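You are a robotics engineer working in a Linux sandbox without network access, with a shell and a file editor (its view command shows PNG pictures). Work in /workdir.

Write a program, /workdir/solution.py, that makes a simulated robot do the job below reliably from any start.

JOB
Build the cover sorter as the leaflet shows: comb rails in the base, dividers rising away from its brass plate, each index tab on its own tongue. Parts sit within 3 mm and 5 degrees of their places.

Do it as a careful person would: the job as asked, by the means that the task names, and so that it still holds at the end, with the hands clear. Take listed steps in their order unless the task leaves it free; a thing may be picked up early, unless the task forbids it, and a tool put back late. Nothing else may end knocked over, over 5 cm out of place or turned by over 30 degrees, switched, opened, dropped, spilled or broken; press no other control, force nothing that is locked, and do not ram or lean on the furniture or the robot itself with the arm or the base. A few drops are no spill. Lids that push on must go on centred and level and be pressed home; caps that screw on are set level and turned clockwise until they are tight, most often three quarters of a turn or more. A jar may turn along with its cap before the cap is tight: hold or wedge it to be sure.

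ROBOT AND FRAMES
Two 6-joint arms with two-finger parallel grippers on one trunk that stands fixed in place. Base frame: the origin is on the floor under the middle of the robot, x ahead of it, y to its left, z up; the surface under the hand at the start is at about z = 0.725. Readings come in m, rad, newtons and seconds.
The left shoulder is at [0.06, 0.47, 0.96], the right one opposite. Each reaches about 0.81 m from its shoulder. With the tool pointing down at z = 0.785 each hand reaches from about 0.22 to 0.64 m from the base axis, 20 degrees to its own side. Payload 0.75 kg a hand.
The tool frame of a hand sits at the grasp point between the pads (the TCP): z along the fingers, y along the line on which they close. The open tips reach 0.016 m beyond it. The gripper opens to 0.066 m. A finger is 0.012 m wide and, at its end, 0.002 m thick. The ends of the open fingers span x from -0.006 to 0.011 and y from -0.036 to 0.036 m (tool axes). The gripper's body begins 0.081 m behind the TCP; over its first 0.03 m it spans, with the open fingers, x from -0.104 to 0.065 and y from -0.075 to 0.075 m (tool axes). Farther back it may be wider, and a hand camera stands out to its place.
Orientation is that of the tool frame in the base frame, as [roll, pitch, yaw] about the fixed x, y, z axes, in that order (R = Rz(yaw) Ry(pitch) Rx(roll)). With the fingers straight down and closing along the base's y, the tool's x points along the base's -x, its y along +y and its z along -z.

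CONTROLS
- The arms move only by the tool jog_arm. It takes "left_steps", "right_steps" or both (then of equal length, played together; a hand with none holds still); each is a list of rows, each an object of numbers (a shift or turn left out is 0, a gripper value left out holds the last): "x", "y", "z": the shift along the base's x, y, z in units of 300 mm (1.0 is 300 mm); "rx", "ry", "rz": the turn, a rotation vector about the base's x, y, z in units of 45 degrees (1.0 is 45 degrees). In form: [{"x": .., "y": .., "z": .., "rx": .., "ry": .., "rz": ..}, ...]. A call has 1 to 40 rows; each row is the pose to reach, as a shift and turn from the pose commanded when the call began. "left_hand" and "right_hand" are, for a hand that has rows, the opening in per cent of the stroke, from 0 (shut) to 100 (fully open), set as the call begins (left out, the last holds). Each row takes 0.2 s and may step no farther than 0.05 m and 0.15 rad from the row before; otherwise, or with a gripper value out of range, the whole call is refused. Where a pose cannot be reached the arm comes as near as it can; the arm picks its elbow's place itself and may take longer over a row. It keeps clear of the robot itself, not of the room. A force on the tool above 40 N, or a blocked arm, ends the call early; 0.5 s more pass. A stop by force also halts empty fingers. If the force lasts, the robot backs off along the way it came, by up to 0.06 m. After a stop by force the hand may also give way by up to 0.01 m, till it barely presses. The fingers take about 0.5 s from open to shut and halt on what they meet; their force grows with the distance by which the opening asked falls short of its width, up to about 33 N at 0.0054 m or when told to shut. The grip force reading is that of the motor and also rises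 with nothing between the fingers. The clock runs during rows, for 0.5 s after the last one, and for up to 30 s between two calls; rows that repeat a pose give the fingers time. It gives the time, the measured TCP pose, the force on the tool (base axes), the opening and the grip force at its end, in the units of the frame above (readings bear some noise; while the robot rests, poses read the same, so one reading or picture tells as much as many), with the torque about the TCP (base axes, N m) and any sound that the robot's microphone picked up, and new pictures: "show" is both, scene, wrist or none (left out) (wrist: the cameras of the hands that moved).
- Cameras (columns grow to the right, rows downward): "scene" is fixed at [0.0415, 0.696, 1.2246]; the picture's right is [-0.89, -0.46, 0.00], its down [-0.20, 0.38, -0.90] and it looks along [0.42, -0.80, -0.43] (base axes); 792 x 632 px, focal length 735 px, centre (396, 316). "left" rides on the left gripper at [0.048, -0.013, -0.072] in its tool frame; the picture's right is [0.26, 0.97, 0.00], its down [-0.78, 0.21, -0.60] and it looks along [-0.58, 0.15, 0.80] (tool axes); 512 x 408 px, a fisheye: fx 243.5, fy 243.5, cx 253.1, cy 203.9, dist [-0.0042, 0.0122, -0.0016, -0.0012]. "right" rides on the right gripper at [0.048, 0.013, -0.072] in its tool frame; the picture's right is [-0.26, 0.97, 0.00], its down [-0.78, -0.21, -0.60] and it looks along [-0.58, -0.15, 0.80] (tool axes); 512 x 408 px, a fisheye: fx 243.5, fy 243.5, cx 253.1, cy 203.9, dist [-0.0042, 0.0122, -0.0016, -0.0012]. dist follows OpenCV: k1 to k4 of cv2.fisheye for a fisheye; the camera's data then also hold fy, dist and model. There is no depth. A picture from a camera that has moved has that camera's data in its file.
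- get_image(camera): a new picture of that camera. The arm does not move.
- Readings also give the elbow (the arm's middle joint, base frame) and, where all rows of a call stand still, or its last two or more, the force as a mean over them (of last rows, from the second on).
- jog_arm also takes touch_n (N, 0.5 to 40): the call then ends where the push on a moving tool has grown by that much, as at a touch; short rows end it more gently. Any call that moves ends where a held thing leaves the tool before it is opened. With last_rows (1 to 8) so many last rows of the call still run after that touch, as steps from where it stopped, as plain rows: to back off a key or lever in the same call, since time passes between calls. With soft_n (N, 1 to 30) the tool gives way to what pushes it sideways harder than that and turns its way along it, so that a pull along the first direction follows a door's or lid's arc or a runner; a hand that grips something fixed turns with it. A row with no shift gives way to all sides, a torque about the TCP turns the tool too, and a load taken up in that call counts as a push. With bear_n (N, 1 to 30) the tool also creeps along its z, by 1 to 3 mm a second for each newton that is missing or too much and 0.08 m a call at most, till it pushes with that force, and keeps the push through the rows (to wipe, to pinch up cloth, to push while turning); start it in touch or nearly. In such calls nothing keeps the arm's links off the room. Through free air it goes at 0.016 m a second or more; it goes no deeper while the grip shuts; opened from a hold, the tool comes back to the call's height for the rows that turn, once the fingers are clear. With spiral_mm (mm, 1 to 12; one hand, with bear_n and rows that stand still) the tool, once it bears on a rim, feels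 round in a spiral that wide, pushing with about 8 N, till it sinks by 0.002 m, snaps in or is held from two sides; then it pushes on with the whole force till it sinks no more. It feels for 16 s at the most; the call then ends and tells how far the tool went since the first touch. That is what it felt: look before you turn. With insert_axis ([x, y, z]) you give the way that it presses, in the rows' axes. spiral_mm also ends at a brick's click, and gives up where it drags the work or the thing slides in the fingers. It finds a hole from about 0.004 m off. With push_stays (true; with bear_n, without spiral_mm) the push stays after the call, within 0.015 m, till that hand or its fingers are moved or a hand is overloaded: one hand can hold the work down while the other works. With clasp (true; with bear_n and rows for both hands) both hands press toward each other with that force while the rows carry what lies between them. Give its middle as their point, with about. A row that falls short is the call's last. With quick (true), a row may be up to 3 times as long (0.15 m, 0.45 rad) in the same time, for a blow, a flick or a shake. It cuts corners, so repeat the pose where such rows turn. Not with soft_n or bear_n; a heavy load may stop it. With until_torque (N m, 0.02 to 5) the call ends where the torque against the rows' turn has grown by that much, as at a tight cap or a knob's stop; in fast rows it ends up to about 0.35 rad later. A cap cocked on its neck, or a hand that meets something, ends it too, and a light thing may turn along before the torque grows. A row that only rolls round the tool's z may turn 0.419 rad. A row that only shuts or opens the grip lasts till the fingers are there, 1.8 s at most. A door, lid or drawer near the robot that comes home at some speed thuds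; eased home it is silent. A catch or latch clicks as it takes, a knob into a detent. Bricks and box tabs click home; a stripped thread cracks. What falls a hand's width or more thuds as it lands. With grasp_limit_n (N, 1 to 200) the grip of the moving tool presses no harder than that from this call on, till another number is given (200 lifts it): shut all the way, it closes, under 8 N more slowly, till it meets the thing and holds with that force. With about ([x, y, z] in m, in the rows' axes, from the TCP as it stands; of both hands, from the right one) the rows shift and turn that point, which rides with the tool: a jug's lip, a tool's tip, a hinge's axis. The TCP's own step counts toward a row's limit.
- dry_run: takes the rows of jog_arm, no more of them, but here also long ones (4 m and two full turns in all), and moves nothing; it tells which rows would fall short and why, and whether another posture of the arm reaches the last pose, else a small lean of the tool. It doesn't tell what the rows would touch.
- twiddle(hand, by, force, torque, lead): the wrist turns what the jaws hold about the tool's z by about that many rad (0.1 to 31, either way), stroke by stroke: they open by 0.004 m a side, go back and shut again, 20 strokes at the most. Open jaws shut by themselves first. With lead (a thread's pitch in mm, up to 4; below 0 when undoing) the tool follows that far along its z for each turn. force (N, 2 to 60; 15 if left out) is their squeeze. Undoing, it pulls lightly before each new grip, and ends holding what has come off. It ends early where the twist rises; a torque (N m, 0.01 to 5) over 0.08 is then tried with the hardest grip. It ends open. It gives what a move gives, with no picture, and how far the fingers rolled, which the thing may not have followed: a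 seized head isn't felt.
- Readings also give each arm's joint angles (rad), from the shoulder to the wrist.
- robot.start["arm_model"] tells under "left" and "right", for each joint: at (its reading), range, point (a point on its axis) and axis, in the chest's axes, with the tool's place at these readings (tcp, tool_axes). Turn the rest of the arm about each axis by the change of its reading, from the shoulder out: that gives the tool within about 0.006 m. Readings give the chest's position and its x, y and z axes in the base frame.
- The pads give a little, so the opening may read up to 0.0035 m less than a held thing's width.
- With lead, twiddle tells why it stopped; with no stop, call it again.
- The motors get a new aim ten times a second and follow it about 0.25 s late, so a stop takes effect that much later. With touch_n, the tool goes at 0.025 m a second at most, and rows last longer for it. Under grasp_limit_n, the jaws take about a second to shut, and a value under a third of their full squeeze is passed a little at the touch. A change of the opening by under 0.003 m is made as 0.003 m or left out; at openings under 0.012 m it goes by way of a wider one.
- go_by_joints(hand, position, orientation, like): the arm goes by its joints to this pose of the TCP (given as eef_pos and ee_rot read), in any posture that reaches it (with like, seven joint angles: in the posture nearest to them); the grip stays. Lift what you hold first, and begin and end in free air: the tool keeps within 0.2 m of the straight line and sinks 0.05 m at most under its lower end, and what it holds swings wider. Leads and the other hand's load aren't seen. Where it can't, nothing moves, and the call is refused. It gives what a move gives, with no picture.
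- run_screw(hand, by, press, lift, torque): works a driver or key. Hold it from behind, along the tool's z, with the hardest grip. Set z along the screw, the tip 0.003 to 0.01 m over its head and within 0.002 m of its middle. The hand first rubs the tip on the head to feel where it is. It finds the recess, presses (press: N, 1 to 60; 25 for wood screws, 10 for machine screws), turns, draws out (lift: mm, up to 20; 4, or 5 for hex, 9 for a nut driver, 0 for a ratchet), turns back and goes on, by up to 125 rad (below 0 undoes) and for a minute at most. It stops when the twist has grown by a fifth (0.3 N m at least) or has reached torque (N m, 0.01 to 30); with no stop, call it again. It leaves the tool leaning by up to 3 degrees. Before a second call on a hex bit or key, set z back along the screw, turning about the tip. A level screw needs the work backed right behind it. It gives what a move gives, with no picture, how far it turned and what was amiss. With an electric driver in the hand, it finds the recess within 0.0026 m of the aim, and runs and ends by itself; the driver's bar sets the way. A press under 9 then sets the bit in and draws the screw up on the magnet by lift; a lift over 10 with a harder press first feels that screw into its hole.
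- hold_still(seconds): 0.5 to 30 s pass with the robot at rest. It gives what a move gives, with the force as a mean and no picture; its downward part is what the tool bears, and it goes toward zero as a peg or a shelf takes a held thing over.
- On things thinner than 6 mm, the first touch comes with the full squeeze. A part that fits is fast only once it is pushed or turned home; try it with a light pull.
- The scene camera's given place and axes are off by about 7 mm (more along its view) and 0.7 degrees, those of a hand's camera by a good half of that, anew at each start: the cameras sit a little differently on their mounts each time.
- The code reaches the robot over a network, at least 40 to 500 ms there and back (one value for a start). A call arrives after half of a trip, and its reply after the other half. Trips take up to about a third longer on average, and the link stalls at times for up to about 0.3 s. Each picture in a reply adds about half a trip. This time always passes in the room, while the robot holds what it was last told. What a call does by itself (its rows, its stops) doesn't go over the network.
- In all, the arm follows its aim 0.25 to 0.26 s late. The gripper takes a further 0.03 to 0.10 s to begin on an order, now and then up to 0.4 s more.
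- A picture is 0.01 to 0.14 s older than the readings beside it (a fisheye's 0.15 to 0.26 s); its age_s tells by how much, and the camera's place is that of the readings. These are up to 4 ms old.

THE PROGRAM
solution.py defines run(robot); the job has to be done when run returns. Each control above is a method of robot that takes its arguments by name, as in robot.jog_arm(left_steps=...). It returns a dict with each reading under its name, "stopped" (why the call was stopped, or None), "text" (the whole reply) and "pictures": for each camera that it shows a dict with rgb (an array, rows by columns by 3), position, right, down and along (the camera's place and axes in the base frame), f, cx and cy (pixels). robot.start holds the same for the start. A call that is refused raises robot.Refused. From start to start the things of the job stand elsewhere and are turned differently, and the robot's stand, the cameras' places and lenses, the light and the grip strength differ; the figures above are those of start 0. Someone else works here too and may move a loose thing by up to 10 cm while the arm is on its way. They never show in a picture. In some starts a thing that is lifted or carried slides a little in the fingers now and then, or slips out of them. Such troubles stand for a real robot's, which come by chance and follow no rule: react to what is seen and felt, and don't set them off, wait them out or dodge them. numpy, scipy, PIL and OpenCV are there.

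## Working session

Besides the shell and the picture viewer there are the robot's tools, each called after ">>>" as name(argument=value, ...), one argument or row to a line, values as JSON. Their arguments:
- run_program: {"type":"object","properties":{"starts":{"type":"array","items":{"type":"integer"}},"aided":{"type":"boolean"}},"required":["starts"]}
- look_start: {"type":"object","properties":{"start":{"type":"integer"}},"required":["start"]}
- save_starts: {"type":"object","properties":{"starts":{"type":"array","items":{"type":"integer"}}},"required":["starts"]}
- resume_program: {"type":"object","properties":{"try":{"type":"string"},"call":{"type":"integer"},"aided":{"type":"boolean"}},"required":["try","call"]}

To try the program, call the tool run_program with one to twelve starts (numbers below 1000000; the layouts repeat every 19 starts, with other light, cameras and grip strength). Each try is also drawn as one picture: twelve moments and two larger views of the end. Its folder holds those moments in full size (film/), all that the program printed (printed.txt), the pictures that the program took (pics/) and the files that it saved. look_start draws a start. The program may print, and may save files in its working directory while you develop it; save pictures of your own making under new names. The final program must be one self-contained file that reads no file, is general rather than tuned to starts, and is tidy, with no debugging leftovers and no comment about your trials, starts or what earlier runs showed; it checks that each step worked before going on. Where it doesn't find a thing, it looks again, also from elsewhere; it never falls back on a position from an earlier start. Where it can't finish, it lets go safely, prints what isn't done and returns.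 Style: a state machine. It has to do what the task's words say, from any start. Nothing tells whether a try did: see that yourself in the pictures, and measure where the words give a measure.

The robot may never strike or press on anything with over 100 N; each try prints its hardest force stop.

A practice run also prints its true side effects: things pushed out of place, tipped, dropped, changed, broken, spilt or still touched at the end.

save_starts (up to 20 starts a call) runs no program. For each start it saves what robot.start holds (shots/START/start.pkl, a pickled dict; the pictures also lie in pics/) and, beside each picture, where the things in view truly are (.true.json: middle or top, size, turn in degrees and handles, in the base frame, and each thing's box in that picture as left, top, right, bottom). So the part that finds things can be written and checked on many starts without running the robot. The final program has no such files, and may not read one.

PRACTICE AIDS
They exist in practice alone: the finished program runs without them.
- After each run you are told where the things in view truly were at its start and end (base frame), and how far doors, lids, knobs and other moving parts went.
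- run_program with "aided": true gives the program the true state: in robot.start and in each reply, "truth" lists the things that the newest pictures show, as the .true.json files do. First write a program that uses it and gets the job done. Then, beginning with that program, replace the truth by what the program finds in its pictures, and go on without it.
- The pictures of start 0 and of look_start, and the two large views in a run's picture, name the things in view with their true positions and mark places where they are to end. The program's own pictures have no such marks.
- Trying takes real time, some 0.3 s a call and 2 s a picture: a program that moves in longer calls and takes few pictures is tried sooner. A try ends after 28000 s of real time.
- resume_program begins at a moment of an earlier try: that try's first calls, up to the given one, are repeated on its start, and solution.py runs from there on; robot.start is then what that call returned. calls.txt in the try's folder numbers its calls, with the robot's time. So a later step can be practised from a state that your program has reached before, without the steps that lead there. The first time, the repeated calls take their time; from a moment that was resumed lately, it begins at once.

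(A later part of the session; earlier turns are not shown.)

```bash
cd /workdir && cat src/g_planning.py src/h_kit.py
```

```text
# --------------------------------------------------------------------------------------
# Planning: grips, places, and ways through free air
# --------------------------------------------------------------------------------------
PAD = np.array((0.0035, 0, 0.006))
TAKING_GAP, LEAVING_GAP = 0.014, 0.008
STAND_OFF, HOVER = 0.05, 0.022
LIP_DEPTH = 0.0055
AMPLE = 0.02
EASY, REGRIP = 3.0, 1.5
TRUNK_FRONT = 0.13
EITHER_WAY = (np.eye(4), upright(0, 0, 0, np.pi))


class Grips:
    """Tool poses in a part's frame, each with the width between the pads and a cost.

    A skewed grip is taken with the tool turned about the upright; the part swivels as the jaws shut.
    """

    def __init__(self, rows):
        self.tools, self.widths, self.costs, skews = (np.array(column) for column in zip(*rows))
        self.takes = np.array([upright(0, 0, 0, skew) for skew in skews]) @ self.tools
        self.openings = self.widths + TAKING_GAP + 0.014 * (skews != 0)
        self.costs += (skews != 0) + (skews / 0.35) ** 2


def pads_at(point, heading, lean):
    return tool_pose(point, heading, np.radians(lean)) @ pose(-PAD)


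def plate_grips(top, thickness):
    return Grips([(pads_at((x, 0, top - 0.009), heading, lean), thickness, (x / 0.05) ** 2 + ((lean - 20) / 40) ** 2, 0.0)
                  for x, heading, lean in product((np.arange(6) - 2.5) * SLOT_PITCH, (0, np.pi), range(-45, 46, 5))])


def tab_grips():
    """By its faces or by its ends."""
    point = (0, 0, TAB_SIZE[2] - 0.009)
    by_faces = [(pads_at(point, heading, lean), TAB_SIZE[1], (lean / 35) ** 2, skew)
                for heading, lean, skew in product((0, np.pi), range(-55, 56, 5), (0, -0.25, 0.25, -0.5, 0.5))
                if not skew or abs(lean) >= 30]
    by_ends = [(pads_at(point, heading, lean), TAB_SIZE[0], 0.3 + (lean / 35) ** 2, 0.0)
               for heading, lean in product((-np.pi / 2, np.pi / 2), range(-55, 56, 5))]
    return Grips(by_faces + by_ends)


def lip_grips():
    """The base is pinched by the lip between a groove and its side."""
    inner, outer, rows = GROOVE_X + GROOVE_WIDTH / 2, BASE_SIZE[0] / 2, []
    for x, y, heading, lean in product((-1, 1), np.linspace(-0.08, 0.08, 9), (-np.pi / 2, np.pi / 2), range(-40, 41, 10)):
        tool = pads_at((x * (inner + outer) / 2, y, 0), heading, lean)
        tool[2, 3] += BASE_SIZE[2] - LIP_DEPTH - transform(tool, FINGER_PIECES[0][:4])[:, 2].min()
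        rows.append((tool, outer - inner, (lean / 25) ** 2 + (y / 0.08) ** 2, 0.0))
    grips = Grips(rows)
    grips.openings = grips.widths + 0.0045
    return grips


class Place:
    """Where a part may rest. It first engages 'depth' above that, and is lined up by two supports if given."""

    def __init__(self, parent, local, depth=0.0, supports=(), either_way=True):
        self.parent, self.local, self.depth, self.supports = parent, local, depth, supports
        self.turns = EITHER_WAY if either_way else EITHER_WAY[:1]

    def targets(self, rest):
        return [(self, turn, rest) for turn in self.turns]

    def nominal(self):
        return self.local if self.parent is None else self.parent.pose() @ self.local

    def pose(self):
        if not self.supports:
            return self.nominal()
        left, right = (transform(body.pose(), point) for body, point in self.supports)
        return upright(*(left + right)[:2] / 2, self.nominal()[2, 3], np.arctan2(*(right - left)[1::-1]))


class Move:
    """One hand takes a part with a grip and brings it to a place, maybe half turned."""

    def __init__(self, cost, hand, grip, place, turn):
        self.cost, self.hand, self.grip, self.place, self.turn = cost, hand, grip, place, turn

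    def goal(self):
        return self.place.pose() @ self.turn


def shortfall(margin, ample):
    """A cost that grows as a margin shrinks, and is infinite without one."""
    return np.where(margin < 0, np.inf, np.clip(1 - margin / ample, 0, 1) ** 2)


class Planner:
    def __init__(self, world):
        self.world = world
        self.tabletop = None

    def obstacles(self, without=()):
        return [(body.shape, body.pose()) for body in self.world.solids() if body not in without]

    def clearance(self, tools, points, obstacles):
        """For each tool pose, the least room to spare round points that ride on the tool."""
        placed, room = transform_by_each(tools, points[:, :3]), points[:, 3]
        floor = TABLE_Z if self.tabletop is None else grid_lookup(self.tabletop.heights, placed)
        spare = np.minimum(placed[..., 2] - floor, placed[..., 0] - TRUNK_FRONT + room) - room
        within = AMPLE + room.max()
        low, high = placed.min(axis=(0, 1)) - within, placed.max(axis=(0, 1)) + within
        for shape, place in obstacles:
            reach = np.linalg.norm(np.abs(shape.bounds).max(axis=0))
            if (place[:3, 3] > low - reach).all() and (place[:3, 3] < high + reach).all():
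                spare = np.minimum(spare, shape.distance(transform(inverse(place), placed), within) - room)
        return np.minimum(spare.min(axis=1), AMPLE)

    def tool_costs(self, hand, tools, openings, rise, obstacles):
        """What each tool pose costs, with the open hand's way in and out and the lift."""
        stages = np.array([tools, tools @ pose(-EZ * STAND_OFF / 2), tools @ pose(-EZ * STAND_OFF), pose(EZ * rise) @ tools])
        joints = hand.joints_for(stages)
        costs = shortfall(hand.arm.leeway(joints).min(axis=0), 0.25)
        costs[np.ptp(joints, axis=0).max(axis=1) > 0.9] = np.inf
        for opening in np.unique(openings):
            chosen = np.isfinite(costs) & (openings == opening)
            if chosen.any():
                spare = self.clearance(stages[:, chosen].reshape(-1, 4, 4), hand_points(opening), obstacles)
                costs[chosen] += 2 * shortfall(spare.reshape(len(stages), -1).min(axis=0) + 0.001, 0.008)
        return costs

    def taking_costs(self, part, place, rise, obstacles):
        grips = part.grips
        return {hand: grips.costs + self.tool_costs(hand, place @ grips.takes, grips.openings, rise, obstacles)
                for hand in self.world.hands.values()}

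    def best_move(self, part, taking, targets, obstacles):
        """The cheapest move to one of the targets, each a place, a turn and what is left to pay from there."""
        best = Move(np.inf, None, None, None, None)
        for (place, turn, rest), (hand, costs) in product(targets, taking.items()):
            if rest + costs.min() < best.cost:
                total = rest + costs
                open_to = total < best.cost
                total[open_to] += self.tool_costs(hand, place.pose() @ turn @ part.grips.tools[open_to],
                                                  part.grips.widths[open_to] + LEAVING_GAP, place.depth + HOVER, obstacles)
                if total.min() < best.cost:
                    best = Move(total.min(), hand, total.argmin(), place, turn)
        return best

    def move_from(self, part, place, depth, targets, obstacles):
        return self.best_move(part, self.taking_costs(part, place, depth + HOVER, obstacles), targets, obstacles)

    def next_move(self, part, places, free_seats, spots):
        """The move that takes a part to one of the places, or to a seat or spot where it can be gripped anew."""
        obstacles = self.obstacles([part.body])
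        taking = self.taking_costs(part, part.body.pose(), part.place.depth + HOVER, obstacles)
        targets = [target for place in places for target in place.targets(0.0)]
        best = self.best_move(part, taking, targets, obstacles)
        if best.cost > EASY:
            targets += [(seat, turn, REGRIP + self.move_from(part, seat.pose() @ turn, seat.depth, targets, obstacles).cost)
                        for seat in free_seats for turn in EITHER_WAY]
            best = self.best_move(part, taking, targets, obstacles)
        for spot in spots:
            if best.cost < EASY + REGRIP:
                break
            move = self.best_move(part, taking, spot.targets(REGRIP), obstacles)
            if move.cost < best.cost:
                move.cost += self.move_from(part, spot.pose(), 0.0, targets, obstacles).cost
                best = min(best, move, key=lambda option: option.cost)
        return best

    def spots(self, obstacles, count=5):
        """Places on the bare table, in easy reach of the left hand and well apart from everything."""
        points = grid_at(0.015)[::5, ::5].reshape(-1, 3)
        room = grid_lookup(self.tabletop.room, points) + 0.015
        for shape, place in obstacles:
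            tall = max(0.0, place[2, 3] + shape.bounds[1, 2] - TABLE_Z - 0.06)
            flat = transform(inverse(place), points) * (1, 1, 0) + EZ * shape.bounds[1, 2] / 2
            room = np.minimum(room, shape.distance(flat, 0.2) - tall)
        merit = np.minimum(room, 0.07) - 0.15 * np.linalg.norm(points[:, :2] - (0.42, 0.33), axis=1)
        merit[room < 0.035] = -np.inf
        spots = []
        while np.isfinite(merit.max()) and len(spots) < 4 * count:
            point = points[merit.argmax()]
            spots += [Place(None, upright(*point[:2], TABLE_Z, yaw)) for yaw in np.arange(4) * np.pi / 4]
            merit[np.linalg.norm(points - point, axis=1) < 0.06] = -np.inf
        return spots

    def viewpoint(self, hands, point, direction, distance=0.22):
        """A hand and a pose from which its camera sees a point, as nearly as may be from a direction."""
        count, random, obstacles = 1500, self.world.random, self.obstacles()
        away = direction / np.linalg.norm(direction) + 0.45 * random.standard_normal((count, 3))
        away[:, 2] = np.abs(away[:, 2])
        away /= np.linalg.norm(away, axis=1, keepdims=True)
        apart = distance * random.uniform(0.85, 1.5, count)
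        across = np.cross(away, random.standard_normal((count, 3)))
        across /= np.linalg.norm(across, axis=1, keepdims=True)
        tools = np.tile(np.eye(4), (count, 1, 1))
        tools[:, :3, :3] = np.stack([np.cross(across, -away), across, -away], axis=2) @ axis_rotation(1, 0.17)
        wish = np.arccos(np.clip(away @ direction / np.linalg.norm(direction), -1, 1)) + 0.5 * apart / distance
        best = (np.inf, None, None)
        for hand in hands:
            tools[:, :3, 3] = point + apart[:, None] * away - tools[:, :3, :3] @ hand.camera.local[:3, 3]
            joints = hand.joints_for(tools)
            costs = wish + 0.3 * shortfall(hand.arm.leeway(joints), 0.25) + 0.03 * np.abs(joints - hand.arm.joints).max(axis=1)
            chosen = np.argsort(costs)[:150]
            costs = costs[chosen] + shortfall(self.clearance(tools[chosen], hand_points(FULL_OPENING), obstacles) - 0.015, 0.005)
            for shape, place in obstacles:
                into = inverse(place)
                costs += 2 * shape.hides(transform(into, point), transform(into, point + apart[chosen, None] * away[chosen]))
            if costs.min() < best[0]:
                best = (costs.min(), hand, tools[chosen[costs.argmin()]].copy())
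        return best[1:]

    def route(self, hand, goal, points, obstacles):
        """Joint vectors that lead to a goal, raised on the way as far as it takes, and the room along them."""
        def raised(joints, rise):
            tool = pose(EZ * rise) @ hand.arm.forward(joints)
            wrist = hand.arm.wrist(tool)
            allowed = np.sqrt(max(0.58 ** 2 - wrist[2] ** 2, 0.04))
            tool[:2, 3] -= wrist[:2] * max(0, 1 - allowed / np.linalg.norm(wrist[:2]))
            solved = hand.arm.solve(tool)
            fit = hand.arm.leeway(solved) > -0.04 and np.abs(solved - joints)[3:].max() < 1.2
            return solved if fit else np.r_[solved[:3], joints[3:]]

        start, best = hand.arm.joints, (-np.inf, None)
        ends = self.clearance(hand.poses_at(np.array([start, goal])), points, obstacles)
        for rises in sorted(product((0, 0.05, 0.1, 0.16, 0.23), repeat=2), key=sum):
            corners = [start] + [raised(joints, rise) for joints, rise in zip((start, goal), rises) if rise] + [goal]
            samples = np.concatenate([np.linspace(a, b, 2 + int(np.abs((b - a) / JOINT_STEPS).max() * 2))
                                      for a, b in zip(corners, corners[1:])])
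            tools = hand.poses_at(samples)
            to_ends = np.linalg.norm(tools[:, None, :3, 3] - tools[[0, -1], :3, 3], axis=2)
            wanted = np.minimum(AMPLE, (ends + 0.25 * to_ends).min(axis=1))
            lack = np.minimum(self.clearance(tools, points, obstacles) - wanted, room_to_stand(hand.arm.forward(samples))).min()
            best = max(best, (lack - 0.01 * sum(rises), corners[1:]), key=lambda option: option[0])
            if lack > -0.002:
                break
        return best[1], best[0]


# --------------------------------------------------------------------------------------
# The kit in the world: its parts, where they are, and where they belong
# --------------------------------------------------------------------------------------
SHIFT_ALLOWED, TURN_ALLOWED = 0.003, np.radians(5)
IN_RACK = (0.001, 0.001, 0.0003, 0.008, 0.001, 0.004)


class Part:
    """A part enters its place with two feet, 'span' apart; 'play' is how loosely it then sits."""

    def __init__(self, body, grips, home, span, play, colour=None):
        self.body, self.grips, self.home, self.span, self.play, self.colour = body, grips, home, span, play, colour
        self.place = None


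class Kit:
    def __init__(self, world):
        self.world = world
        self.base = self._body("base", base_shape())
        self.rail_rack = self._body("rail rack", block_shape(RAIL_RACK_SIZE))
        self.divider_rack = self._body("divider rack", block_shape(DIVIDER_RACK_SIZE))
        self.board = Part(self.base, lip_grips(), None, 0.0, None)
        self.rails = [self._rail(side) for side in (-1, 1)]
        self.dividers = [self._divider(rank) for rank in range(7)]
        self.tabs = [self._tab(rank) for rank in range(1, 7)]
        for k, rail in enumerate(self.rails):
            self._pack(rail, self.rail_rack, (k - 0.5) * RAIL_RACK_PITCH)
        for k, rank in enumerate(RACK_ORDER):
            self._pack(self.dividers[rank], self.divider_rack, (k - 3) * DIVIDER_RACK_PITCH)

    def _pack(self, part, rack, across):
        self.rest(part, Place(rack, pose((0, across, RACK_FLOOR)), rack.shape.bounds[1, 2] - RACK_FLOOR), IN_RACK)

    def _body(self, name, shape):
        return self.world.add(name, shape, np.eye(4), None, np.full(6, 0.001))

    def _rail(self, side):
        home = Place(self.base, upright(side * GROOVE_X, 0, BASE_SIZE[2] - GROOVE_DEPTH, np.pi / 2), GROOVE_DEPTH)
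        return Part(self._body("comb rail", rail_shape()), plate_grips(RAIL_SIZE[2], RAIL_SIZE[1]), home,
                    RAIL_SIZE[0], (0.0004, 0.0004, 0.0002, 0.015, 0.001, 0.003))

    def _divider(self, rank):
        along = (rank - 3) * SLOT_PITCH
        slots = [(rail.body, (along, 0, RAIL_SIZE[2] - SLOT_DEPTH)) for rail in self.rails]
        home = Place(self.base, pose((0, along, BASE_SIZE[2])), 2 * SLOT_DEPTH, slots, either_way=TONGUE_X[rank] is None)
        return Part(self._body(f"divider {rank + 1}", divider_shape(rank)), plate_grips(DIVIDER_HEIGHTS[rank], DIVIDER_THICKNESS),
                    home, 2 * GROOVE_X, (0.0008, 0.0008, 0.0003, 0.015, 0.001, 0.004))

    def _tab(self, rank):
        home = Place(self.dividers[rank].body, pose((TONGUE_X[rank], 0, DIVIDER_HEIGHTS[rank])), TONGUE_HEIGHT)
        return Part(self._body(f"{TAB_COLOURS[rank]} tab", block_shape(TAB_SIZE)), tab_grips(), home,
                    0.0, (0.0004, 0.0004, 0.0003, 0.02, 0.01, 0.03), TAB_COLOURS[rank])

    def in_order(self):
        """The leaflet's order: rails, dividers from the back, the three back tabs, the three front tabs.

        The rail farther from the left arm goes first, so that the other groove is free to hand it over in.
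        """
        rails = sorted(self.rails, key=lambda rail: rail.home.pose()[1, 3])
        return rails + self.dividers[::-1] + self.tabs[3:] + self.tabs[:3]

    def rest(self, part, place, spreads, turn=EITHER_WAY[0]):
        """A part stands in a place; only a divider that waits there may be told from its half turn."""
        part.place, part.body.present = place, True
        self.world.put(part.body, place.local @ turn if part in self.dividers[1:] else place.local, place.parent, spreads)

    def sits(self, part):
        """Whether a part, as last seen, is at home."""
        if part.place is not part.home:
            return False
        middle = pose(part.body.shape.bounds.mean(axis=0))
        offs = [inverse(part.home.local @ turn @ middle) @ part.body.local @ middle for turn in part.home.turns]
        return any(np.linalg.norm(off[:3, 3]) < SHIFT_ALLOWED and turn_between(off, np.eye(4)) < TURN_ALLOWED for off in offs)

    def template(self, board):
        """What a rack or the base looks like from above, with the plates that are in it."""
        for plates, colour in ((self.dividers, "plywood"), (self.rails, "cherry")):
            inside = [(part.body.shape, part.body.local) for part in plates if part.body.parent is board]
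            if inside:
                return piece_template([(board.shape, np.eye(4))] + inside, colour)
        return piece_template([(board.shape, np.eye(4))], "walnut")

    def free_seats(self, part):
        """The empty seats of a part's fellows, in which it can be handed from one arm to the other."""
        fellows = next(group for group in (self.rails, self.dividers, self.tabs) if part in group)
        taken = [fellow.place for fellow in fellows] + [part.home]
        return [fellow.home for fellow in fellows if fellow.home not in taken]

    def built(self, base):
        """The shapes of the base with its rails and dividers, were it to stand at this pose."""
        return [(self.base.shape, base)] + [(part.body.shape, base @ part.home.local) for part in self.rails + self.dividers]


def choose_site(kit, planner):
    """The pose, within a straight slide, at which the arms can best reach all the base's seats."""
    here, outline = kit.base.pose(), kit.base.shape.points[kit.base.shape.strides >= 0.008]
    outline = outline[(outline[:, 2] > BASE_SIZE[2] - 0.001) & (np.abs(outline[:, :2]).max(axis=1) > 0.104)]
    sites = np.array([upright(here[0, 3] - ahead, here[1, 3] + aside, TABLE_Z, yaw_of(here) + turn)
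                      for ahead in np.arange(0, 0.25, 0.015) for aside in np.arange(-6, 7) * 0.012
                      for turn in np.arange(-2, 3) * 0.1])
    front = transform_by_each(sites, outline)[..., 0].min(axis=1)
    sites = sites[front > min(planner.tabletop.edge, transform(here, outline)[:, 0].min() - 0.001)]
    obstacles = planner.obstacles([kit.base] + [tab.body for tab in kit.tabs])
    points = np.c_[outline, np.zeros(len(outline))]
    room_here = planner.clearance(here[None], points, obstacles)[0]
    for share in (0.25, 0.5, 0.75, 1.0):
        room = planner.clearance(here + share * (sites - here), points, obstacles)
        sites, room = sites[room > min(0.008, room_here - 0.001)], room[room > min(0.008, room_here - 0.001)]

    def reach(hand, part, places):
        tools = places[:, None] @ part.grips.tools
        return shortfall(hand.arm.leeway(hand.arm.solve(tools), tools) - 0.04, 0.25)

    def easiest(hand, part, local, extra=0.0):
        return (part.grips.costs + extra + reach(hand, part, sites @ local)).min(axis=1)

    left, right = planner.world.hands["left"], planner.world.hands["right"]
    costs = shortfall(room, AMPLE)
    for part in kit.dividers:
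        from_rack = reach(right, part, part.body.pose()[None])
        costs += 0.5 * np.min([np.minimum(12, easiest(right, part, part.home.local @ turn, from_rack)) for turn in part.home.turns], axis=0)
    tab_homes = [kit.dividers[rank].home.local @ kit.tabs[rank - 1].home.local for rank in (1, 6)]
    for part, homes in ((kit.rails[0], [rail.home.local for rail in kit.rails]), (kit.tabs[0], tab_homes)):
        by_left, by_right = ([easiest(hand, part, home) for home in homes] for hand in (left, right))
        handed_over = REGRIP + np.min(by_left, axis=0) + np.sum(by_right, axis=0)
        costs += np.minimum(50, np.min(by_left, axis=0) + np.minimum(np.max(by_left, axis=0), handed_over))
    slide = np.linalg.norm(sites[:, :2, 3] - here[:2, 3], axis=1) + 0.2 * np.linalg.norm(sites[:, :2, 0] - here[:2, 0], axis=1)
    return sites[np.argmin(costs + 3 * slide + 0.6 * (slide > 0.001))]


def tab_in_the_way(kit, planner, tab, site):
    """Whether a tab stands where the base will slide, or would be hard to take beside the built sorter."""
    here, place = kit.base.pose(), tab.body.pose()
    corners = transform(place, tab.body.shape.points)
    if any(kit.base.shape.distance(transform(inverse(step), corners), 0.02).min() < 0.015
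           for step in between(here, site, 0.01, 0.05)):
        return True
    now = planner.obstacles([tab.body])
    later = planner.obstacles([tab.body, kit.base]) + kit.built(site)
    before, after = (min(costs.min() for costs in planner.taking_costs(tab, place, HOVER, obstacles).values())
                     for obstacles in (now, later))
    return after > before + 0.5


def move_aside(kit, planner, tab, site):
    """The move that takes a tab to a spot clear of the base's way and of the built sorter."""
    now = planner.obstacles([tab.body])
    way = [(kit.base.shape, step) for step in between(kit.base.pose(), site, 0.03, 0.1)]
    on_base = [Place(kit.base, upright(0, 0, BASE_SIZE[2], yaw)) for yaw in np.arange(4) * np.pi / 4]
    return planner.next_move(tab, planner.spots(now + way + kit.built(site), 2), on_base, [])
```

```bash
cd /workdir && cat src/i_station.py src/j_scout.py
```

```text
# --------------------------------------------------------------------------------------
# The robot: its hands move, look, take and let go, and the world keeps up with them
# --------------------------------------------------------------------------------------
PARKED = {"left": tool_pose((0.29, 0.38, 1.03), np.pi), "right": tool_pose((0.33, -0.39, 1.05), np.pi)}
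FINGER_SPREAD = (0.0002, 0.0002, 0.0002, 0.001, 0.001, 0.001)
SLIP_SPREAD = (0.0005, 0, 0.0005, 0, 0.005, 0)
IN_HAND = (0.003, 0.0002, 0.004, 0.002, 0.04, 0.002)
IN_SEAT = (0.002, 0.001, 0.002, 0.02, 0.015, 0.005)
NUDGED = on_table(0.002, 0.015)
SEEING_RANGE = 0.5


class Trouble(Exception):
    """A step did not work out; maybe a body was lost from sight."""

    def __init__(self, text, lost=None):
        super().__init__(text)
        self.lost = lost


class Shot:
    """A camera's picture; a hand's comes with the readings at which it was taken."""

    def __init__(self, camera, data):
        self.camera, self.hand, self.picture = camera, camera.parent, Picture(data)
        self.joints = self.hand and self.hand.arm.joints

    def placed(self):
        """The picture, with its camera where it is now thought to have been."""
        self.picture.eye = self.hand.poses_at(self.joints) @ self.camera.local if self.hand else self.camera.local
        return self.picture


class Station:
    def __init__(self, robot):
        self.robot = robot
        self.world = World({name: Arm(name, robot.start) for name in PARKED})
        self.planner = Planner(self.world)
        self.hands = list(self.world.hands.values())
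        self.reply = robot.start
        for hand in self.hands:
            mount = inverse(hand.arm.forward(hand.joints)) @ Picture(robot.start["pictures"][hand.name]).given_pose
            hand.camera = self.world.add("camera", None, mount, hand, MOUNT_SPREAD)
            hand.fingers = self.world.add("fingers", None, np.eye(4), hand, FINGER_SPREAD)
            hand.drive = Drive(robot, hand.arm, self.listen)
        self.scene = self.world.add("camera", None, Picture(robot.start["pictures"]["scene"]).given_pose, None, TRIPOD_SPREAD)

    def listen(self, reply):
        self.reply = reply
        for hand in self.hands:
            hand.arm.read(reply)
        self.world.take_readings()

    def held_by(self, hand):
        return [body for body in self.world.solids() if body.parent is hand]

    def follow(self, hand, path, **options):
        if not hand.drive.in_step:
            hand.drive.get_in_step()
        reply = hand.drive.follow(path, **options)
        if self.held_by(hand) and hand.arm.opening < 0.002:
            raise Trouble(f"the {self.held_by(hand)[0].name} has slipped out of the fingers")
        if not hand.drive.in_step:
            raise Trouble(f"the {hand.name} arm was stopped ({reply['stopped'] or 'out of reach'})")

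    def guide(self, hand, tool, step=0.008, **options):
        """Move the tool along a straight line."""
        self.follow(hand, hand.joints_for(np.array(between(hand.pose(), tool, step, 0.05))), **options)

    def travel(self, hand, tool, **options):
        """Move the tool, and what it holds, over everything that is in the way."""
        held = self.held_by(hand)
        points = [hand_points(max(hand.arm.opening, options.get("opening", 0)))]
        for body in held:
            outline = transform(body.local, body.shape.points[body.shape.strides >= 0.004])
            points.append(np.c_[outline, np.full(len(outline), 0.002)])
        corners, room = self.planner.route(hand, hand.joints_for(tool), np.concatenate(points), self.planner.obstacles(held))
        if room < -AMPLE:
            raise Trouble(f"the {hand.name} hand has no free way")
        path = [hand.arm.joints]
        for corner in corners:
            start = path[-1]
            shares = np.linspace(0, 1, 3 + int(1.3 * np.abs((corner - start) / JOINT_STEPS).max()))[1:]
            path += [start + (corner - start) * share * share * (3 - 2 * share) for share in shares]
        self.follow(hand, path[1:], **options)

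    def park(self, hand):
        if np.linalg.norm(hand.pose()[:3, 3] - PARKED[hand.name][:3, 3]) > 0.04:
            self.travel(hand, PARKED[hand.name])

    def make_way_for(self, hand):
        for other in self.hands:
            if other is not hand:
                self.park(other)

    def _take(self, name, camera):
        data = (self.reply.get("pictures") or {}).get(name)
        return Shot(camera, data or self.robot.get_image(camera=name)["pictures"][name])

    def shoot(self, hand, show="wrist"):
        """Take a picture at rest; the empty fingers in it tell how the camera sits."""
        if not hand.drive.in_step:
            hand.drive.get_in_step()
        hand.drive.send([hand.drive.aim()], hold=0, show=show)
        shot = self._take(hand.name, hand.camera)
        if not self.held_by(hand):
            hand.fingers.shape = finger_shape(hand.arm.opening)
            self.world.observe([(shot.picture, hand.camera)], [hand.fingers])
        shot.picture.blot([transform(inverse(hand.camera.local), piece) for piece in finger_pieces(hand.arm.opening)], 4)
        return shot

    def shoot_scene(self):
        shot = self._take("scene", self.scene)
        shot.picture.blot([transform(inverse(self.scene.local), piece) for hand in self.hands for piece in hand.pieces()], 4)
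        self.world.loosen(self.scene, np.full(6, 1e-4))
        return shot

    @contextmanager
    def back_at(self, shot):
        """For a while, the world's arm stands as it did for a shot."""
        arm = (shot.hand or self.hands[0]).arm
        now, arm.joints = arm.joints, shot.joints if shot.hand else arm.joints
        self.world.take_readings()
        yield
        arm.joints = now
        self.world.take_readings()

    def study(self, shots, bodies, doubts=None, least=0.5):
        """Learn where some bodies are from a shot, new or old, and maybe the scene camera's of that moment."""
        with self.back_at(shots[0]):
            return self.world.observe([(shot.picture, shot.camera) for shot in shots], bodies, doubts, least)

    def nearby(self, shot):
        eye = shot.placed().eye[:3, 3]
        return [body for body in self.world.solids() if np.linalg.norm(body.pose()[:3, 3] - eye) < SEEING_RANGE]

    def look(self, hand, needed=None):
        """Learn from new pictures; what is needed is also sought a little way off, and has to be seen."""
        shot = self.shoot(hand, "both")
        for body in self.held_by(hand):
            self.world.loosen(body, SLIP_SPREAD)
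        needed = needed or {}
        report = self.study([shot, self.shoot_scene()], self.nearby(shot), needed)
        for body in needed:
            if report[body][0] < 0.5:
                raise Trouble(f"the {body.name} is not where it should be", body)
        return shot


# --------------------------------------------------------------------------------------
# Scouting: pictures from above, and the kit found in them
# --------------------------------------------------------------------------------------
# Where each hand looks from: x, y, z, and the heading and lean of the tool in degrees.
LOOKOUTS = {
    "left": ((0.34, 0.06, 1.04, 180, -8), (0.27, 0.12, 1.02, 180, 5), (0.42, 0.16, 1.03, 180, -20),
             (0.48, 0.32, 1.03, 180, -20), (0.38, 0.36, 1.03, 180, -5)),
    "right": ((0.36, -0.10, 1.06, 180, -8), (0.38, -0.26, 1.08, 180, -8), (0.42, -0.26, 1.08, 90, 0)),
}
GOOD_FIT = 0.62
BRASS_HALF_WIDTH = 0.03


class Scout:
    def __init__(self, station, kit):
        self.station, self.world, self.kit = station, station.world, kit
        self.shots = []
        self.rounds = 0

    def survey(self):
        """Take new pictures of the table, each round from somewhat other places."""
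        self.shots = []
        for hand in self.station.hands:
            if self.station.held_by(hand):
                continue
            self.station.make_way_for(hand)
            for *place, heading, lean in LOOKOUTS[hand.name]:
                x, y, turn = self.world.random.uniform(-1, 1, 3) * min(self.rounds, 1)
                tool = tool_pose(place + 0.03 * np.array((x, y, 0)), np.radians(heading + 25 * turn), np.radians(lean))
                if hand.arm.leeway(hand.arm.solve(tool)) > 0:
                    self.station.travel(hand, tool, opening=FULL_OPENING)
                    self.shots.append(self.station.shoot(hand))
        self.rounds += 1

    def _best_shots(self, body, count):
        """The shots that show the most of a body's edges."""
        def shown(shot):
            picture = shot.placed()
            pixels, seen = picture.view(transform(body.pose(), body.shape.points[::8]))
            return seen.sum() / np.linalg.norm(body.pose()[:3, 3] - picture.eye[:3, 3])

        return sorted(self.shots, key=shown, reverse=True)[:count]

    def _fit(self, body, shots, doubt=None):
        """The share of the edges of a body, and of what rides on it, that these shots bear out."""
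        shares, counts = np.array([self.station.study([shot], [], {body: doubt}, 0.4)[body] for shot in shots]).T
        return shares @ counts / max(counts.sum(), 1)

    def _still_there(self, body):
        return body.present and self._settle(body, [partial(self._fit, body, self._best_shots(body, 3), NUDGED)])

    def _settle(self, body, trials):
        """Keep the best of some trials, each of which sets a body down and returns how well it fits."""
        before, was_present, best = self.world.snapshot(), body.present, (GOOD_FIT, None)
        body.present = True
        for trial in trials:
            best = max(best, (trial(), self.world.snapshot()), key=lambda outcome: outcome[0])
            self.world.restore(before)
        self.world.restore(best[1] or before)
        body.present = was_present or best[1] is not None
        return best[1] is not None

    def _try_at(self, body, place, spreads):
        self.world.put(body, place, None, spreads)
        return self._fit(body, self._best_shots(body, 3))

    def _try_base_in(self, shot, place):
        """The place is trusted as the camera saw it, wherever that camera truly was."""
        base = self.kit.base
        with self.station.back_at(shot):
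            self.world.put(base, inverse(shot.picture.eye) @ place, shot.camera, (0.012, 0.012, 0.04, 0.1, 0.1, 0.06))
            self.world.attach(base, None)
        self.world.impose(base, None, upright(*base.pose()[:2, 3], TABLE_Z, yaw_of(base.pose())), on_table(1, 1))
        return self._fit(base, [shot] + [other for other in self._best_shots(base, 3) if other is not shot][:2])

    def find_base(self):
        """A base that was known before is taken to have turned by less than a quarter turn."""
        base, found = self.kit.base, []
        if not self._still_there(base):
            template, yaws = self.kit.template(base), yaw_of(base.pose()) + np.arange(-np.pi / 2, np.pi / 2, 0.05)
            for shot in self.shots:
                found += [(score, shot, place) for score, place in Overview([shot.placed()]).match(template, yaws, 2)]
            found.sort(key=lambda match: -match[0])
            if not self._settle(base, [partial(self._try_base_in, shot, place) for _, shot, place in found[:5]]):
                return False
        for shot in self._best_shots(base, len(self.shots)):
            self.station.study([shot], [base])
        return True

    def _yellowness(self, shots, side):
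        """How much yellower the middle of the base's front or back is than its flanks, and how well that is seen."""
        along = np.linspace(-0.09, 0.09, 61)
        middle, flanks = np.abs(along) < BRASS_HALF_WIDTH - 0.006, np.abs(along) > BRASS_HALF_WIDTH + 0.012
        face = np.array([(x, side * (BASE_SIZE[1] / 2 + 0.001), z) for z in (0.008, 0.012) for x in along])
        total = weight = 0.0
        for shot in shots:
            picture = shot.placed()
            pixels, seen = picture.view(transform(self.kit.base.pose(), face), self.world.solids())
            height = np.linalg.norm(np.subtract(*pixels.reshape(2, -1, 2)), axis=1).mean()
            yellow = picture.lookup(picture.tints(), pixels) @ (-0.5, -1)
            on_plate, beside = seen & np.tile(middle, 2), seen & np.tile(flanks, 2)
            if on_plate.sum() > 10 and beside.sum() > 10 and height > 0.5:
                total += height ** 2 * (np.median(yellow[on_plate]) - np.median(yellow[beside]))
                weight += height ** 2
        return total / max(weight, 1e-9), np.sqrt(weight)

    def find_front(self):
        """Turn the base's frame so that the brass plate is at its front; look closer till that is plain."""
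        base, shots = self.kit.base, list(self.shots)
        for looks_left in range(4, -1, -1):
            (front, front_seen), (back, back_seen) = (self._yellowness(shots, side) for side in (-1, 1))
            if abs(front - back) > 0.1 and (front_seen if front > back else back_seen) > 1.8 or not looks_left:
                break
            side = -1 if front_seen < back_seen else 1
            hand, tool = self.station.planner.viewpoint(
                self.station.hands, transform(base.pose(), (0, side * (BASE_SIZE[1] / 2 + 0.002), BASE_SIZE[2] / 2)),
                base.pose()[:3, :3] @ (0, side, 0.9))
            if hand is not None:
                self.station.make_way_for(hand)
                self.station.travel(hand, tool)
                shots.append(self.station.look(hand))
        evidence = min(front_seen, 3) * (front - 0.08) - min(back_seen, 3) * (back - 0.08)
        if evidence < 0:
            self.world.turn_frame(base, EITHER_WAY[1])
        return abs(evidence) > 0.1

    def _overview(self, sought):
        return Overview([shot.placed() for shot in self.shots], [body for body in self.world.solids() if not body.rides_on(sought)])

    def find_rack(self, rack):
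        if self._still_there(rack):
            return True
        matches = self._overview(rack).match(self.kit.template(rack), np.arange(0, 2 * np.pi, 0.05), 8)
        return self._settle(rack, [partial(self._try_at, rack, place, on_table(0.005, 0.04)) for _, place in matches])

    def find_tab(self, tab):
        if self._still_there(tab.body):
            return True
        matches = self._overview(tab.body).match(tab_template(tab.body.shape, tab.colour), np.arange(0, np.pi, 0.15), 4)
        found = self._settle(tab.body, [partial(self._try_at, tab.body, place, on_table(0.003, 0.15))
                                        for score, place in matches if score > max(0.5, matches[0][0] - 0.12)])
        if found:
            tab.place = Place(None, tab.body.pose())
        return found

    def _try_in(self, part, place, turn):
        self.kit.rest(part, place, IN_SEAT, turn)
        return self._fit(part.body, self._best_shots(part.body, 3), IN_SEAT)

    def find_in(self, part, place):
        """A part that left the fingers may have dropped into a seat."""
        self.world.put(part.body, place.local, place.parent, IN_SEAT)
        found = self._settle(part.body, [partial(self._try_in, part, place, turn) for turn in EITHER_WAY])
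        part.place, part.body.present = place if found else None, found
        return found
```

```bash
cd /workdir && cat src/k_seating.py src/l_builder.py
```

```text
# --------------------------------------------------------------------------------------
# Seating: a held part is lined up by eye, lowered, and lifted and tried again where it catches
# --------------------------------------------------------------------------------------
HOME = 0.002


class Seating:
    """The lead foot is the one on the camera's side; offsets and heights are that foot's, from its goal."""

    def __init__(self, station, part, move):
        self.station, self.world, self.part, self.move, self.hand = station, station.world, part, move, move.hand
        self.side = np.sign(inverse(part.body.local)[0, 0]) or 1.0
        self.foot = pose(EX * self.side * part.span / 2)

    def offset(self):
        """The lead foot's offset along and across the part, its height, and the other foot's."""
        seen = inverse(self.move.goal()) @ self.part.body.pose()
        lead, trail = transform(seen, np.outer((1, -1), self.foot[:3, 3]))
        return np.r_[(lead - self.foot[:3, 3]) * (self.side, 1, 1), trail[2]]

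    def wanted(self, along, across, height, trailing=None):
        tilt = 0 if trailing is None else self.side * (trailing - height) / self.part.span
        return self.move.goal() @ self.foot @ pose((along * self.side, across, height), rotation(EY * tilt)) @ inverse(self.foot)

    def bring(self, place, step=0.004, **options):
        self.station.guide(self.hand, place @ inverse(self.part.body.local), step, **options)

    def look(self):
        needed, place = {self.part.body: IN_HAND}, self.move.place
        if place.parent is not None:
            needed[place.parent.root()] = NUDGED
            self.world.loosen(place.parent.root(), on_table(0.0002, 0.0007))
            for body in [place.parent] * (place.parent.parent is not None) + [body for body, _ in place.supports]:
                self.world.loosen(body, (0.0001, 0.0001, 0, 0.004, 0, 0))
        self.station.look(self.hand, needed)

    def line_up(self, along, across, height, trailing=None, within=0.0005, rounds=5):
        """Correct by the readings until the lead foot is where it is wanted."""
        for _ in range(rounds):
            place = self.wanted(along, across, height, trailing)
            off = inverse(place @ self.foot) @ self.part.body.pose() @ self.foot
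            if np.abs(off[:2, 3]).max() < within and abs(off[2, 3]) < 0.002 and abs(yaw_of(off)) * self.part.span < 3 * within:
                return
            self.bring(place)

    def lower(self, along, across, height, trailing=None, stride=0.004):
        """Go down in strides for as long as the part follows."""
        level = self.offset()[2]
        rise = 0 if trailing is None else trailing - height
        while level > height + 1e-4:
            level = max(height, level - stride)
            self.bring(self.wanted(along, across, level, level + rise if rise else None), 0.002, steady=True)
            if self.offset()[2] > level + 0.0035:
                return False
        return True

    @staticmethod
    def dither(attempt):
        """Offsets along and across that try the aim first, and then wind outward round it."""
        return 0.0009 * np.sqrt(max(attempt - 1, 0)) * np.array((1.3 * np.sin(2.4 * attempt), np.cos(2.4 * attempt)))

    def seat_rail(self):
        """One corner goes into the groove first, and is pushed to the groove's end; then the rail is levelled."""
        gate, rise = GROOVE_DEPTH, 0.009
        self.line_up(-0.003, 0, gate + 0.008, gate + 0.008 + rise, 0.001)
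        for attempt in range(12):
            across = self.dither(attempt)[1]
            self.look()
            self.line_up(-0.003, across, gate + 0.002, gate + 0.002 + rise)
            self.lower(-0.003, across, 0.002, 0.002 + rise)
            self.look()
            if self.offset()[2] < gate - 0.003:
                for along in (0.0005, 0.002):
                    self.bring(self.wanted(along, 0, 0.001, 0.001 + rise), 0.001, steady=True)
                for trailing in (0.006, 0.002, -0.002, -0.002):
                    self.bring(self.wanted(0.001, 0, min(trailing, -0.001), trailing), 0.002, steady=True)
                self.look()
                if self.offset()[2:].max() < HOME:
                    return
            self.bring(self.wanted(-0.002, 0, gate + 0.005, gate + 0.005 + rise))
        raise Trouble("the rail does not go into its groove")

    def seat_plainly(self, gates):
        """Level through each gate in turn; what sticks beyond the last one is eased up and lowered again."""
        self.line_up(0, 0, gates[0] + 0.008, None, 0.001)
        attempts = dict.fromkeys(gates + (0.0,), 0)
        while max(attempts.values()) < 14:
            self.look()
            height = self.offset()[2:].max()
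            gate = max(gate for gate in attempts if not gate or height > gate - 0.003)
            if height < HOME or not gate and attempts[gate] > 2:
                return
            along, across = self.dither(attempts[gate])
            attempts[gate] += 1
            if gate:
                self.line_up(along, across, 0.003 + (np.clip(height, gate, gate + 0.008) if attempts[gate] > 1 else gate))
            else:
                self.line_up(0, 0, height + 0.002, rounds=2)
            if not gate or self.lower(along, across, gate - 0.007):
                self.lower(0, 0, max([other + 0.004 for other in gates if other < gate], default=-0.002))
            if self.offset()[2:].max() > HOME:
                self.hand.drive.relax()
        raise Trouble(f"the {self.part.body.name} does not go in")

    def set_down(self):
        self.look()
        self.line_up(0, 0, 0.005, None, 0.002)
        self.lower(0, 0, -0.003, None, 0.003)


# --------------------------------------------------------------------------------------
# The job, as a state machine
# --------------------------------------------------------------------------------------
TROUBLES_PER_PART = 8


class State(Enum):
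    SURVEY = auto()
    CHOOSE = auto()
    APPROACH = auto()
    GRASP = auto()
    DRAW = auto()
    LIFT = auto()
    CARRY = auto()
    SEAT = auto()
    RELEASE = auto()
    INSPECT = auto()
    RECOVER = auto()
    GIVE_UP = auto()
    FINISH = auto()
    DONE = auto()


class Builder:
    """Each state is a method that returns the next state; one that meets trouble leads to RECOVER."""

    def __init__(self, robot):
        self.station = Station(robot)
        self.world, self.planner = self.station.world, self.station.planner
        self.kit = Kit(self.world)
        self.scout = Scout(self.station, self.kit)
        self.part = self.move = self.source = self.site = self.trouble = None
        self.troubles = Counter()
        self.front_known = False
        self.draws_left = 4

    def run(self):
        state = State.SURVEY
        while state is not State.DONE:
            try:
                state = getattr(self, state.name.lower())()
            except (Trouble, self.station.robot.Refused) as trouble:
                print(f"{state.name.lower()}: {trouble}")
                self.trouble = trouble
                self.troubles[self.part] += 1
                if state in (State.GIVE_UP, State.FINISH):
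                    state = State.FINISH if state is State.GIVE_UP else State.DONE
                else:
                    state = State.RECOVER if self.troubles[self.part] < TROUBLES_PER_PART else State.GIVE_UP
        for part in self.kit.in_order():
            if not self.kit.sits(part):
                print(f"not done: the {part.body.name} is not in its place")

    def holding(self):
        return self.move is not None and self.part.body.parent is self.move.hand is not None

    def survey(self):
        """Find the kit, or check that it is still where it was; with a part in the hand, only the base."""
        kit, scout, station = self.kit, self.scout, self.station
        scout.survey()
        if not scout.find_base():
            raise Trouble("the base is not found")
        if self.holding():
            return State.CARRY
        for rack in (kit.rail_rack, kit.divider_rack):
            scout.find_rack(rack)
        if self.part in kit.in_order() and self.part.place is None:
            any(scout.find_in(self.part, place) for place in (self.source, self.move.place) if place.parent is not None)
        for tab in kit.tabs:
            if tab.place is None or tab.place.parent is None:
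                scout.find_tab(tab)
        for shot in scout.shots:
            station.study([shot], station.nearby(shot))
        missing = [part.body.name for part in kit.in_order() if part.body not in self.world.solids()]
        if missing:
            raise Trouble("not found: " + ", ".join(missing))
        self.planner.tabletop = Tabletop([shot.placed() for shot in scout.shots], self.world.solids())
        station.study([station.shoot_scene()], [], {station.scene: None}, least=0.4)
        self.front_known = self.front_known or scout.find_front()
        if not self.front_known:
            raise Trouble("the brass plate is not found")
        return State.CHOOSE

    def choose(self):
        kit, planner = self.kit, self.planner
        if self.draws_left:
            self.site = choose_site(kit, planner)
            for tab in kit.tabs:
                if tab_in_the_way(kit, planner, tab, self.site):
                    self.part, self.move = tab, move_aside(kit, planner, tab, self.site)
                    if self.move.hand is not None:
                        return State.APPROACH
            if not np.allclose(self.site, kit.base.pose(), atol=0.004):
                self.draws_left -= 1
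                targets = Place(None, self.site, -HOVER, either_way=False).targets(0)
                self.part = kit.board
                self.move = planner.move_from(kit.board, kit.base.pose(), -HOVER, targets, planner.obstacles([kit.base]))
                if self.move.hand is not None:
                    return State.APPROACH
            self.draws_left = 0
        self.part = next((part for part in kit.in_order() if not kit.sits(part)), None)
        if self.part is None:
            return State.INSPECT
        spots = planner.spots(planner.obstacles([self.part.body])) if self.part.colour else []
        self.move = planner.next_move(self.part, [self.part.home], kit.free_seats(self.part), spots)
        if self.move.hand is None:
            raise Trouble(f"no hand can move the {self.part.body.name}")
        return State.APPROACH

    def approach(self):
        station, hand, body, grips = self.station, self.move.hand, self.part.body, self.part.grips
        take, needed = grips.takes[self.move.grip], {body: IN_SEAT, body.root(): on_table(0.004, 0.03)}
        self.source = self.part.place
        station.make_way_for(hand)
        station.travel(hand, body.pose() @ take @ pose(-EZ * STAND_OFF), opening=grips.openings[self.move.grip])
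        station.look(hand, needed)
        near = pose(-EZ * (0.01 if self.part is self.kit.board else 0.025))
        station.guide(hand, body.pose() @ take @ near)
        station.look(hand, needed)
        for _ in range(3):
            if abs((inverse(hand.pose()) @ body.pose() @ take)[1, 3]) > 0.0008:
                station.guide(hand, body.pose() @ take @ near)
        station.guide(hand, body.pose() @ take, 0.005)
        for _ in range(2):
            if np.linalg.norm((inverse(hand.pose()) @ body.pose() @ take)[:3, 3]) > 0.002:
                station.guide(hand, body.pose() @ take, steady=True)
        return State.GRASP

    def grasp(self):
        hand, body, grips = self.move.hand, self.part.body, self.part.grips
        hand.drive.relax(opening=0.0, hold=3)
        if not -0.0036 < hand.arm.opening - grips.widths[self.move.grip] < 0.002:
            raise Trouble(f"the {body.name} is not between the fingers")
        if self.part is self.kit.board:
            return State.DRAW
        self.world.attach(body, hand)
        self.world.loosen(body, (0.0007, 0.003, 0.0003, 0.03, 0.005, 0.3 if self.part.colour else 0.02))
        for _ in range(2):
            self.world.impose(hand, body, grips.tools[self.move.grip], (1, 0.0003, 1, 0.005, 1, 0.005))
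        return State.LIFT

    def draw(self):
        station, hand, base = self.station, self.move.hand, self.kit.base
        grip = inverse(base.pose()) @ hand.pose()
        for number, place in enumerate(between(base.pose(), self.site, 0.008, 0.03) + [self.site] * 2):
            station.guide(hand, place @ grip, 0.003, steady=True)
            if number % 3 == 2:
                self.track_base(grip)
        hand.drive.relax()
        self.track_base(grip)
        hand.drive.relax(opening=self.part.grips.openings[self.move.grip], hold=3)
        station.guide(hand, hand.pose() @ pose(-EZ * STAND_OFF))
        self.world.loosen(base, NUDGED)
        station.look(hand, {base: NUDGED})
        return State.CHOOSE

    def track_base(self, grip):
        hand, base = self.move.hand, self.kit.base
        yaw = yaw_of(base.pose())
        middle = hand.pose()[:3, 3] - rotation(EZ * yaw) @ grip[:3, 3]
        self.world.put(base, upright(*middle[:2], TABLE_Z, yaw), None, (0.004, 0.006, 0.001, 0.01, 0.01, 0.05))
        self.station.look(hand, {base: NUDGED})

    def lift(self):
        hand = self.move.hand
        self.station.guide(hand, pose(EZ * (self.part.place.depth + HOVER)) @ hand.pose(), 0.005)
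        self.part.place = None
        self.station.look(hand, {self.part.body: IN_HAND})
        return State.CARRY

    def carry(self):
        above = pose(EZ * (self.move.place.depth + HOVER)) @ self.move.goal()
        self.station.travel(self.move.hand, above @ inverse(self.part.body.local))
        Seating(self.station, self.part, self.move).look()
        return State.SEAT

    def seat(self):
        seating, depth = Seating(self.station, self.part, self.move), self.move.place.depth
        if not depth:
            seating.set_down()
        elif self.part in self.kit.rails:
            seating.seat_rail()
        else:
            seating.seat_plainly((depth,) if self.part.colour else (depth, depth / 2))
        return State.RELEASE

    def release(self):
        hand, part, place = self.move.hand, self.part, self.move.place
        hand.drive.relax()
        seated = part.body.pose()
        hand.drive.relax(opening=part.grips.widths[self.move.grip] + LEAVING_GAP, hold=3)
        if place.parent is None:
            self.kit.rest(part, Place(None, upright(*seated[:2, 3], TABLE_Z, yaw_of(seated))), on_table(0.002, 0.1))
        else:
            self.kit.rest(part, place, part.play, self.move.turn)
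        self.station.guide(hand, hand.pose() @ pose(-EZ * STAND_OFF), 0.006)
        self.station.look(hand, {part.body: IN_SEAT if place.parent else on_table(0.003, 0.1)})
        if place is part.home and not self.kit.sits(part):
            raise Trouble(f"the {part.body.name} does not sit right")
        return State.CHOOSE

    def inspect(self):
        """Look at the sorter from both sides."""
        station, base = self.station, self.kit.base
        for hand in station.hands:
            _, tool = self.planner.viewpoint([hand], transform(base.pose(), EZ * 0.16), np.array((-0.3, hand.arm.side, 1.5)), 0.18)
            if tool is not None:
                station.make_way_for(hand)
                station.travel(hand, tool)
                station.look(hand, {base: NUDGED})
        return State.FINISH if all(self.kit.sits(part) for part in self.kit.in_order()) else State.CHOOSE

    def recover(self):
        """Get the hand clear, with its part if it still has it, and look round."""
        hand, lost = self.move and self.move.hand, getattr(self.trouble, "lost", None)
        if self.holding() and hand.arm.opening < 0.002:
            self.world.attach(self.part.body, None)
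            self.part.place, self.part.body.present = None, False
        if hand is not None and hand.pose()[2, 3] < TABLE_Z + 0.25:
            if self.holding():
                hand.drive.back_off(EZ * (max(self.source.depth, self.move.place.depth) + HOVER))
            else:
                hand.drive.back_off(np.zeros(3), opening=hand.arm.opening + LEAVING_GAP, hold=3)
                hand.drive.back_off(-STAND_OFF * hand.pose()[:3, 2])
        if lost is not None and lost.root().parent is None:
            lost.root().present = False
        return State.SURVEY

    def give_up(self):
        """A part that is still in the hand is set down where it came from."""
        if self.holding():
            self.move = Move(0.0, self.move.hand, self.move.grip, self.source, EITHER_WAY[0])
            self.move.turn = min(EITHER_WAY, key=lambda turn: -self.move.hand.arm.leeway(self.move.hand.joints_for(
                self.source.pose() @ turn @ inverse(self.part.body.local))))
            self.carry()
            self.seat()
            self.release()
        return State.FINISH

    def finish(self):
        for hand in self.station.hands:
            self.station.park(hand)
        return State.DONE


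def run(robot):
    Builder(robot).run()
```

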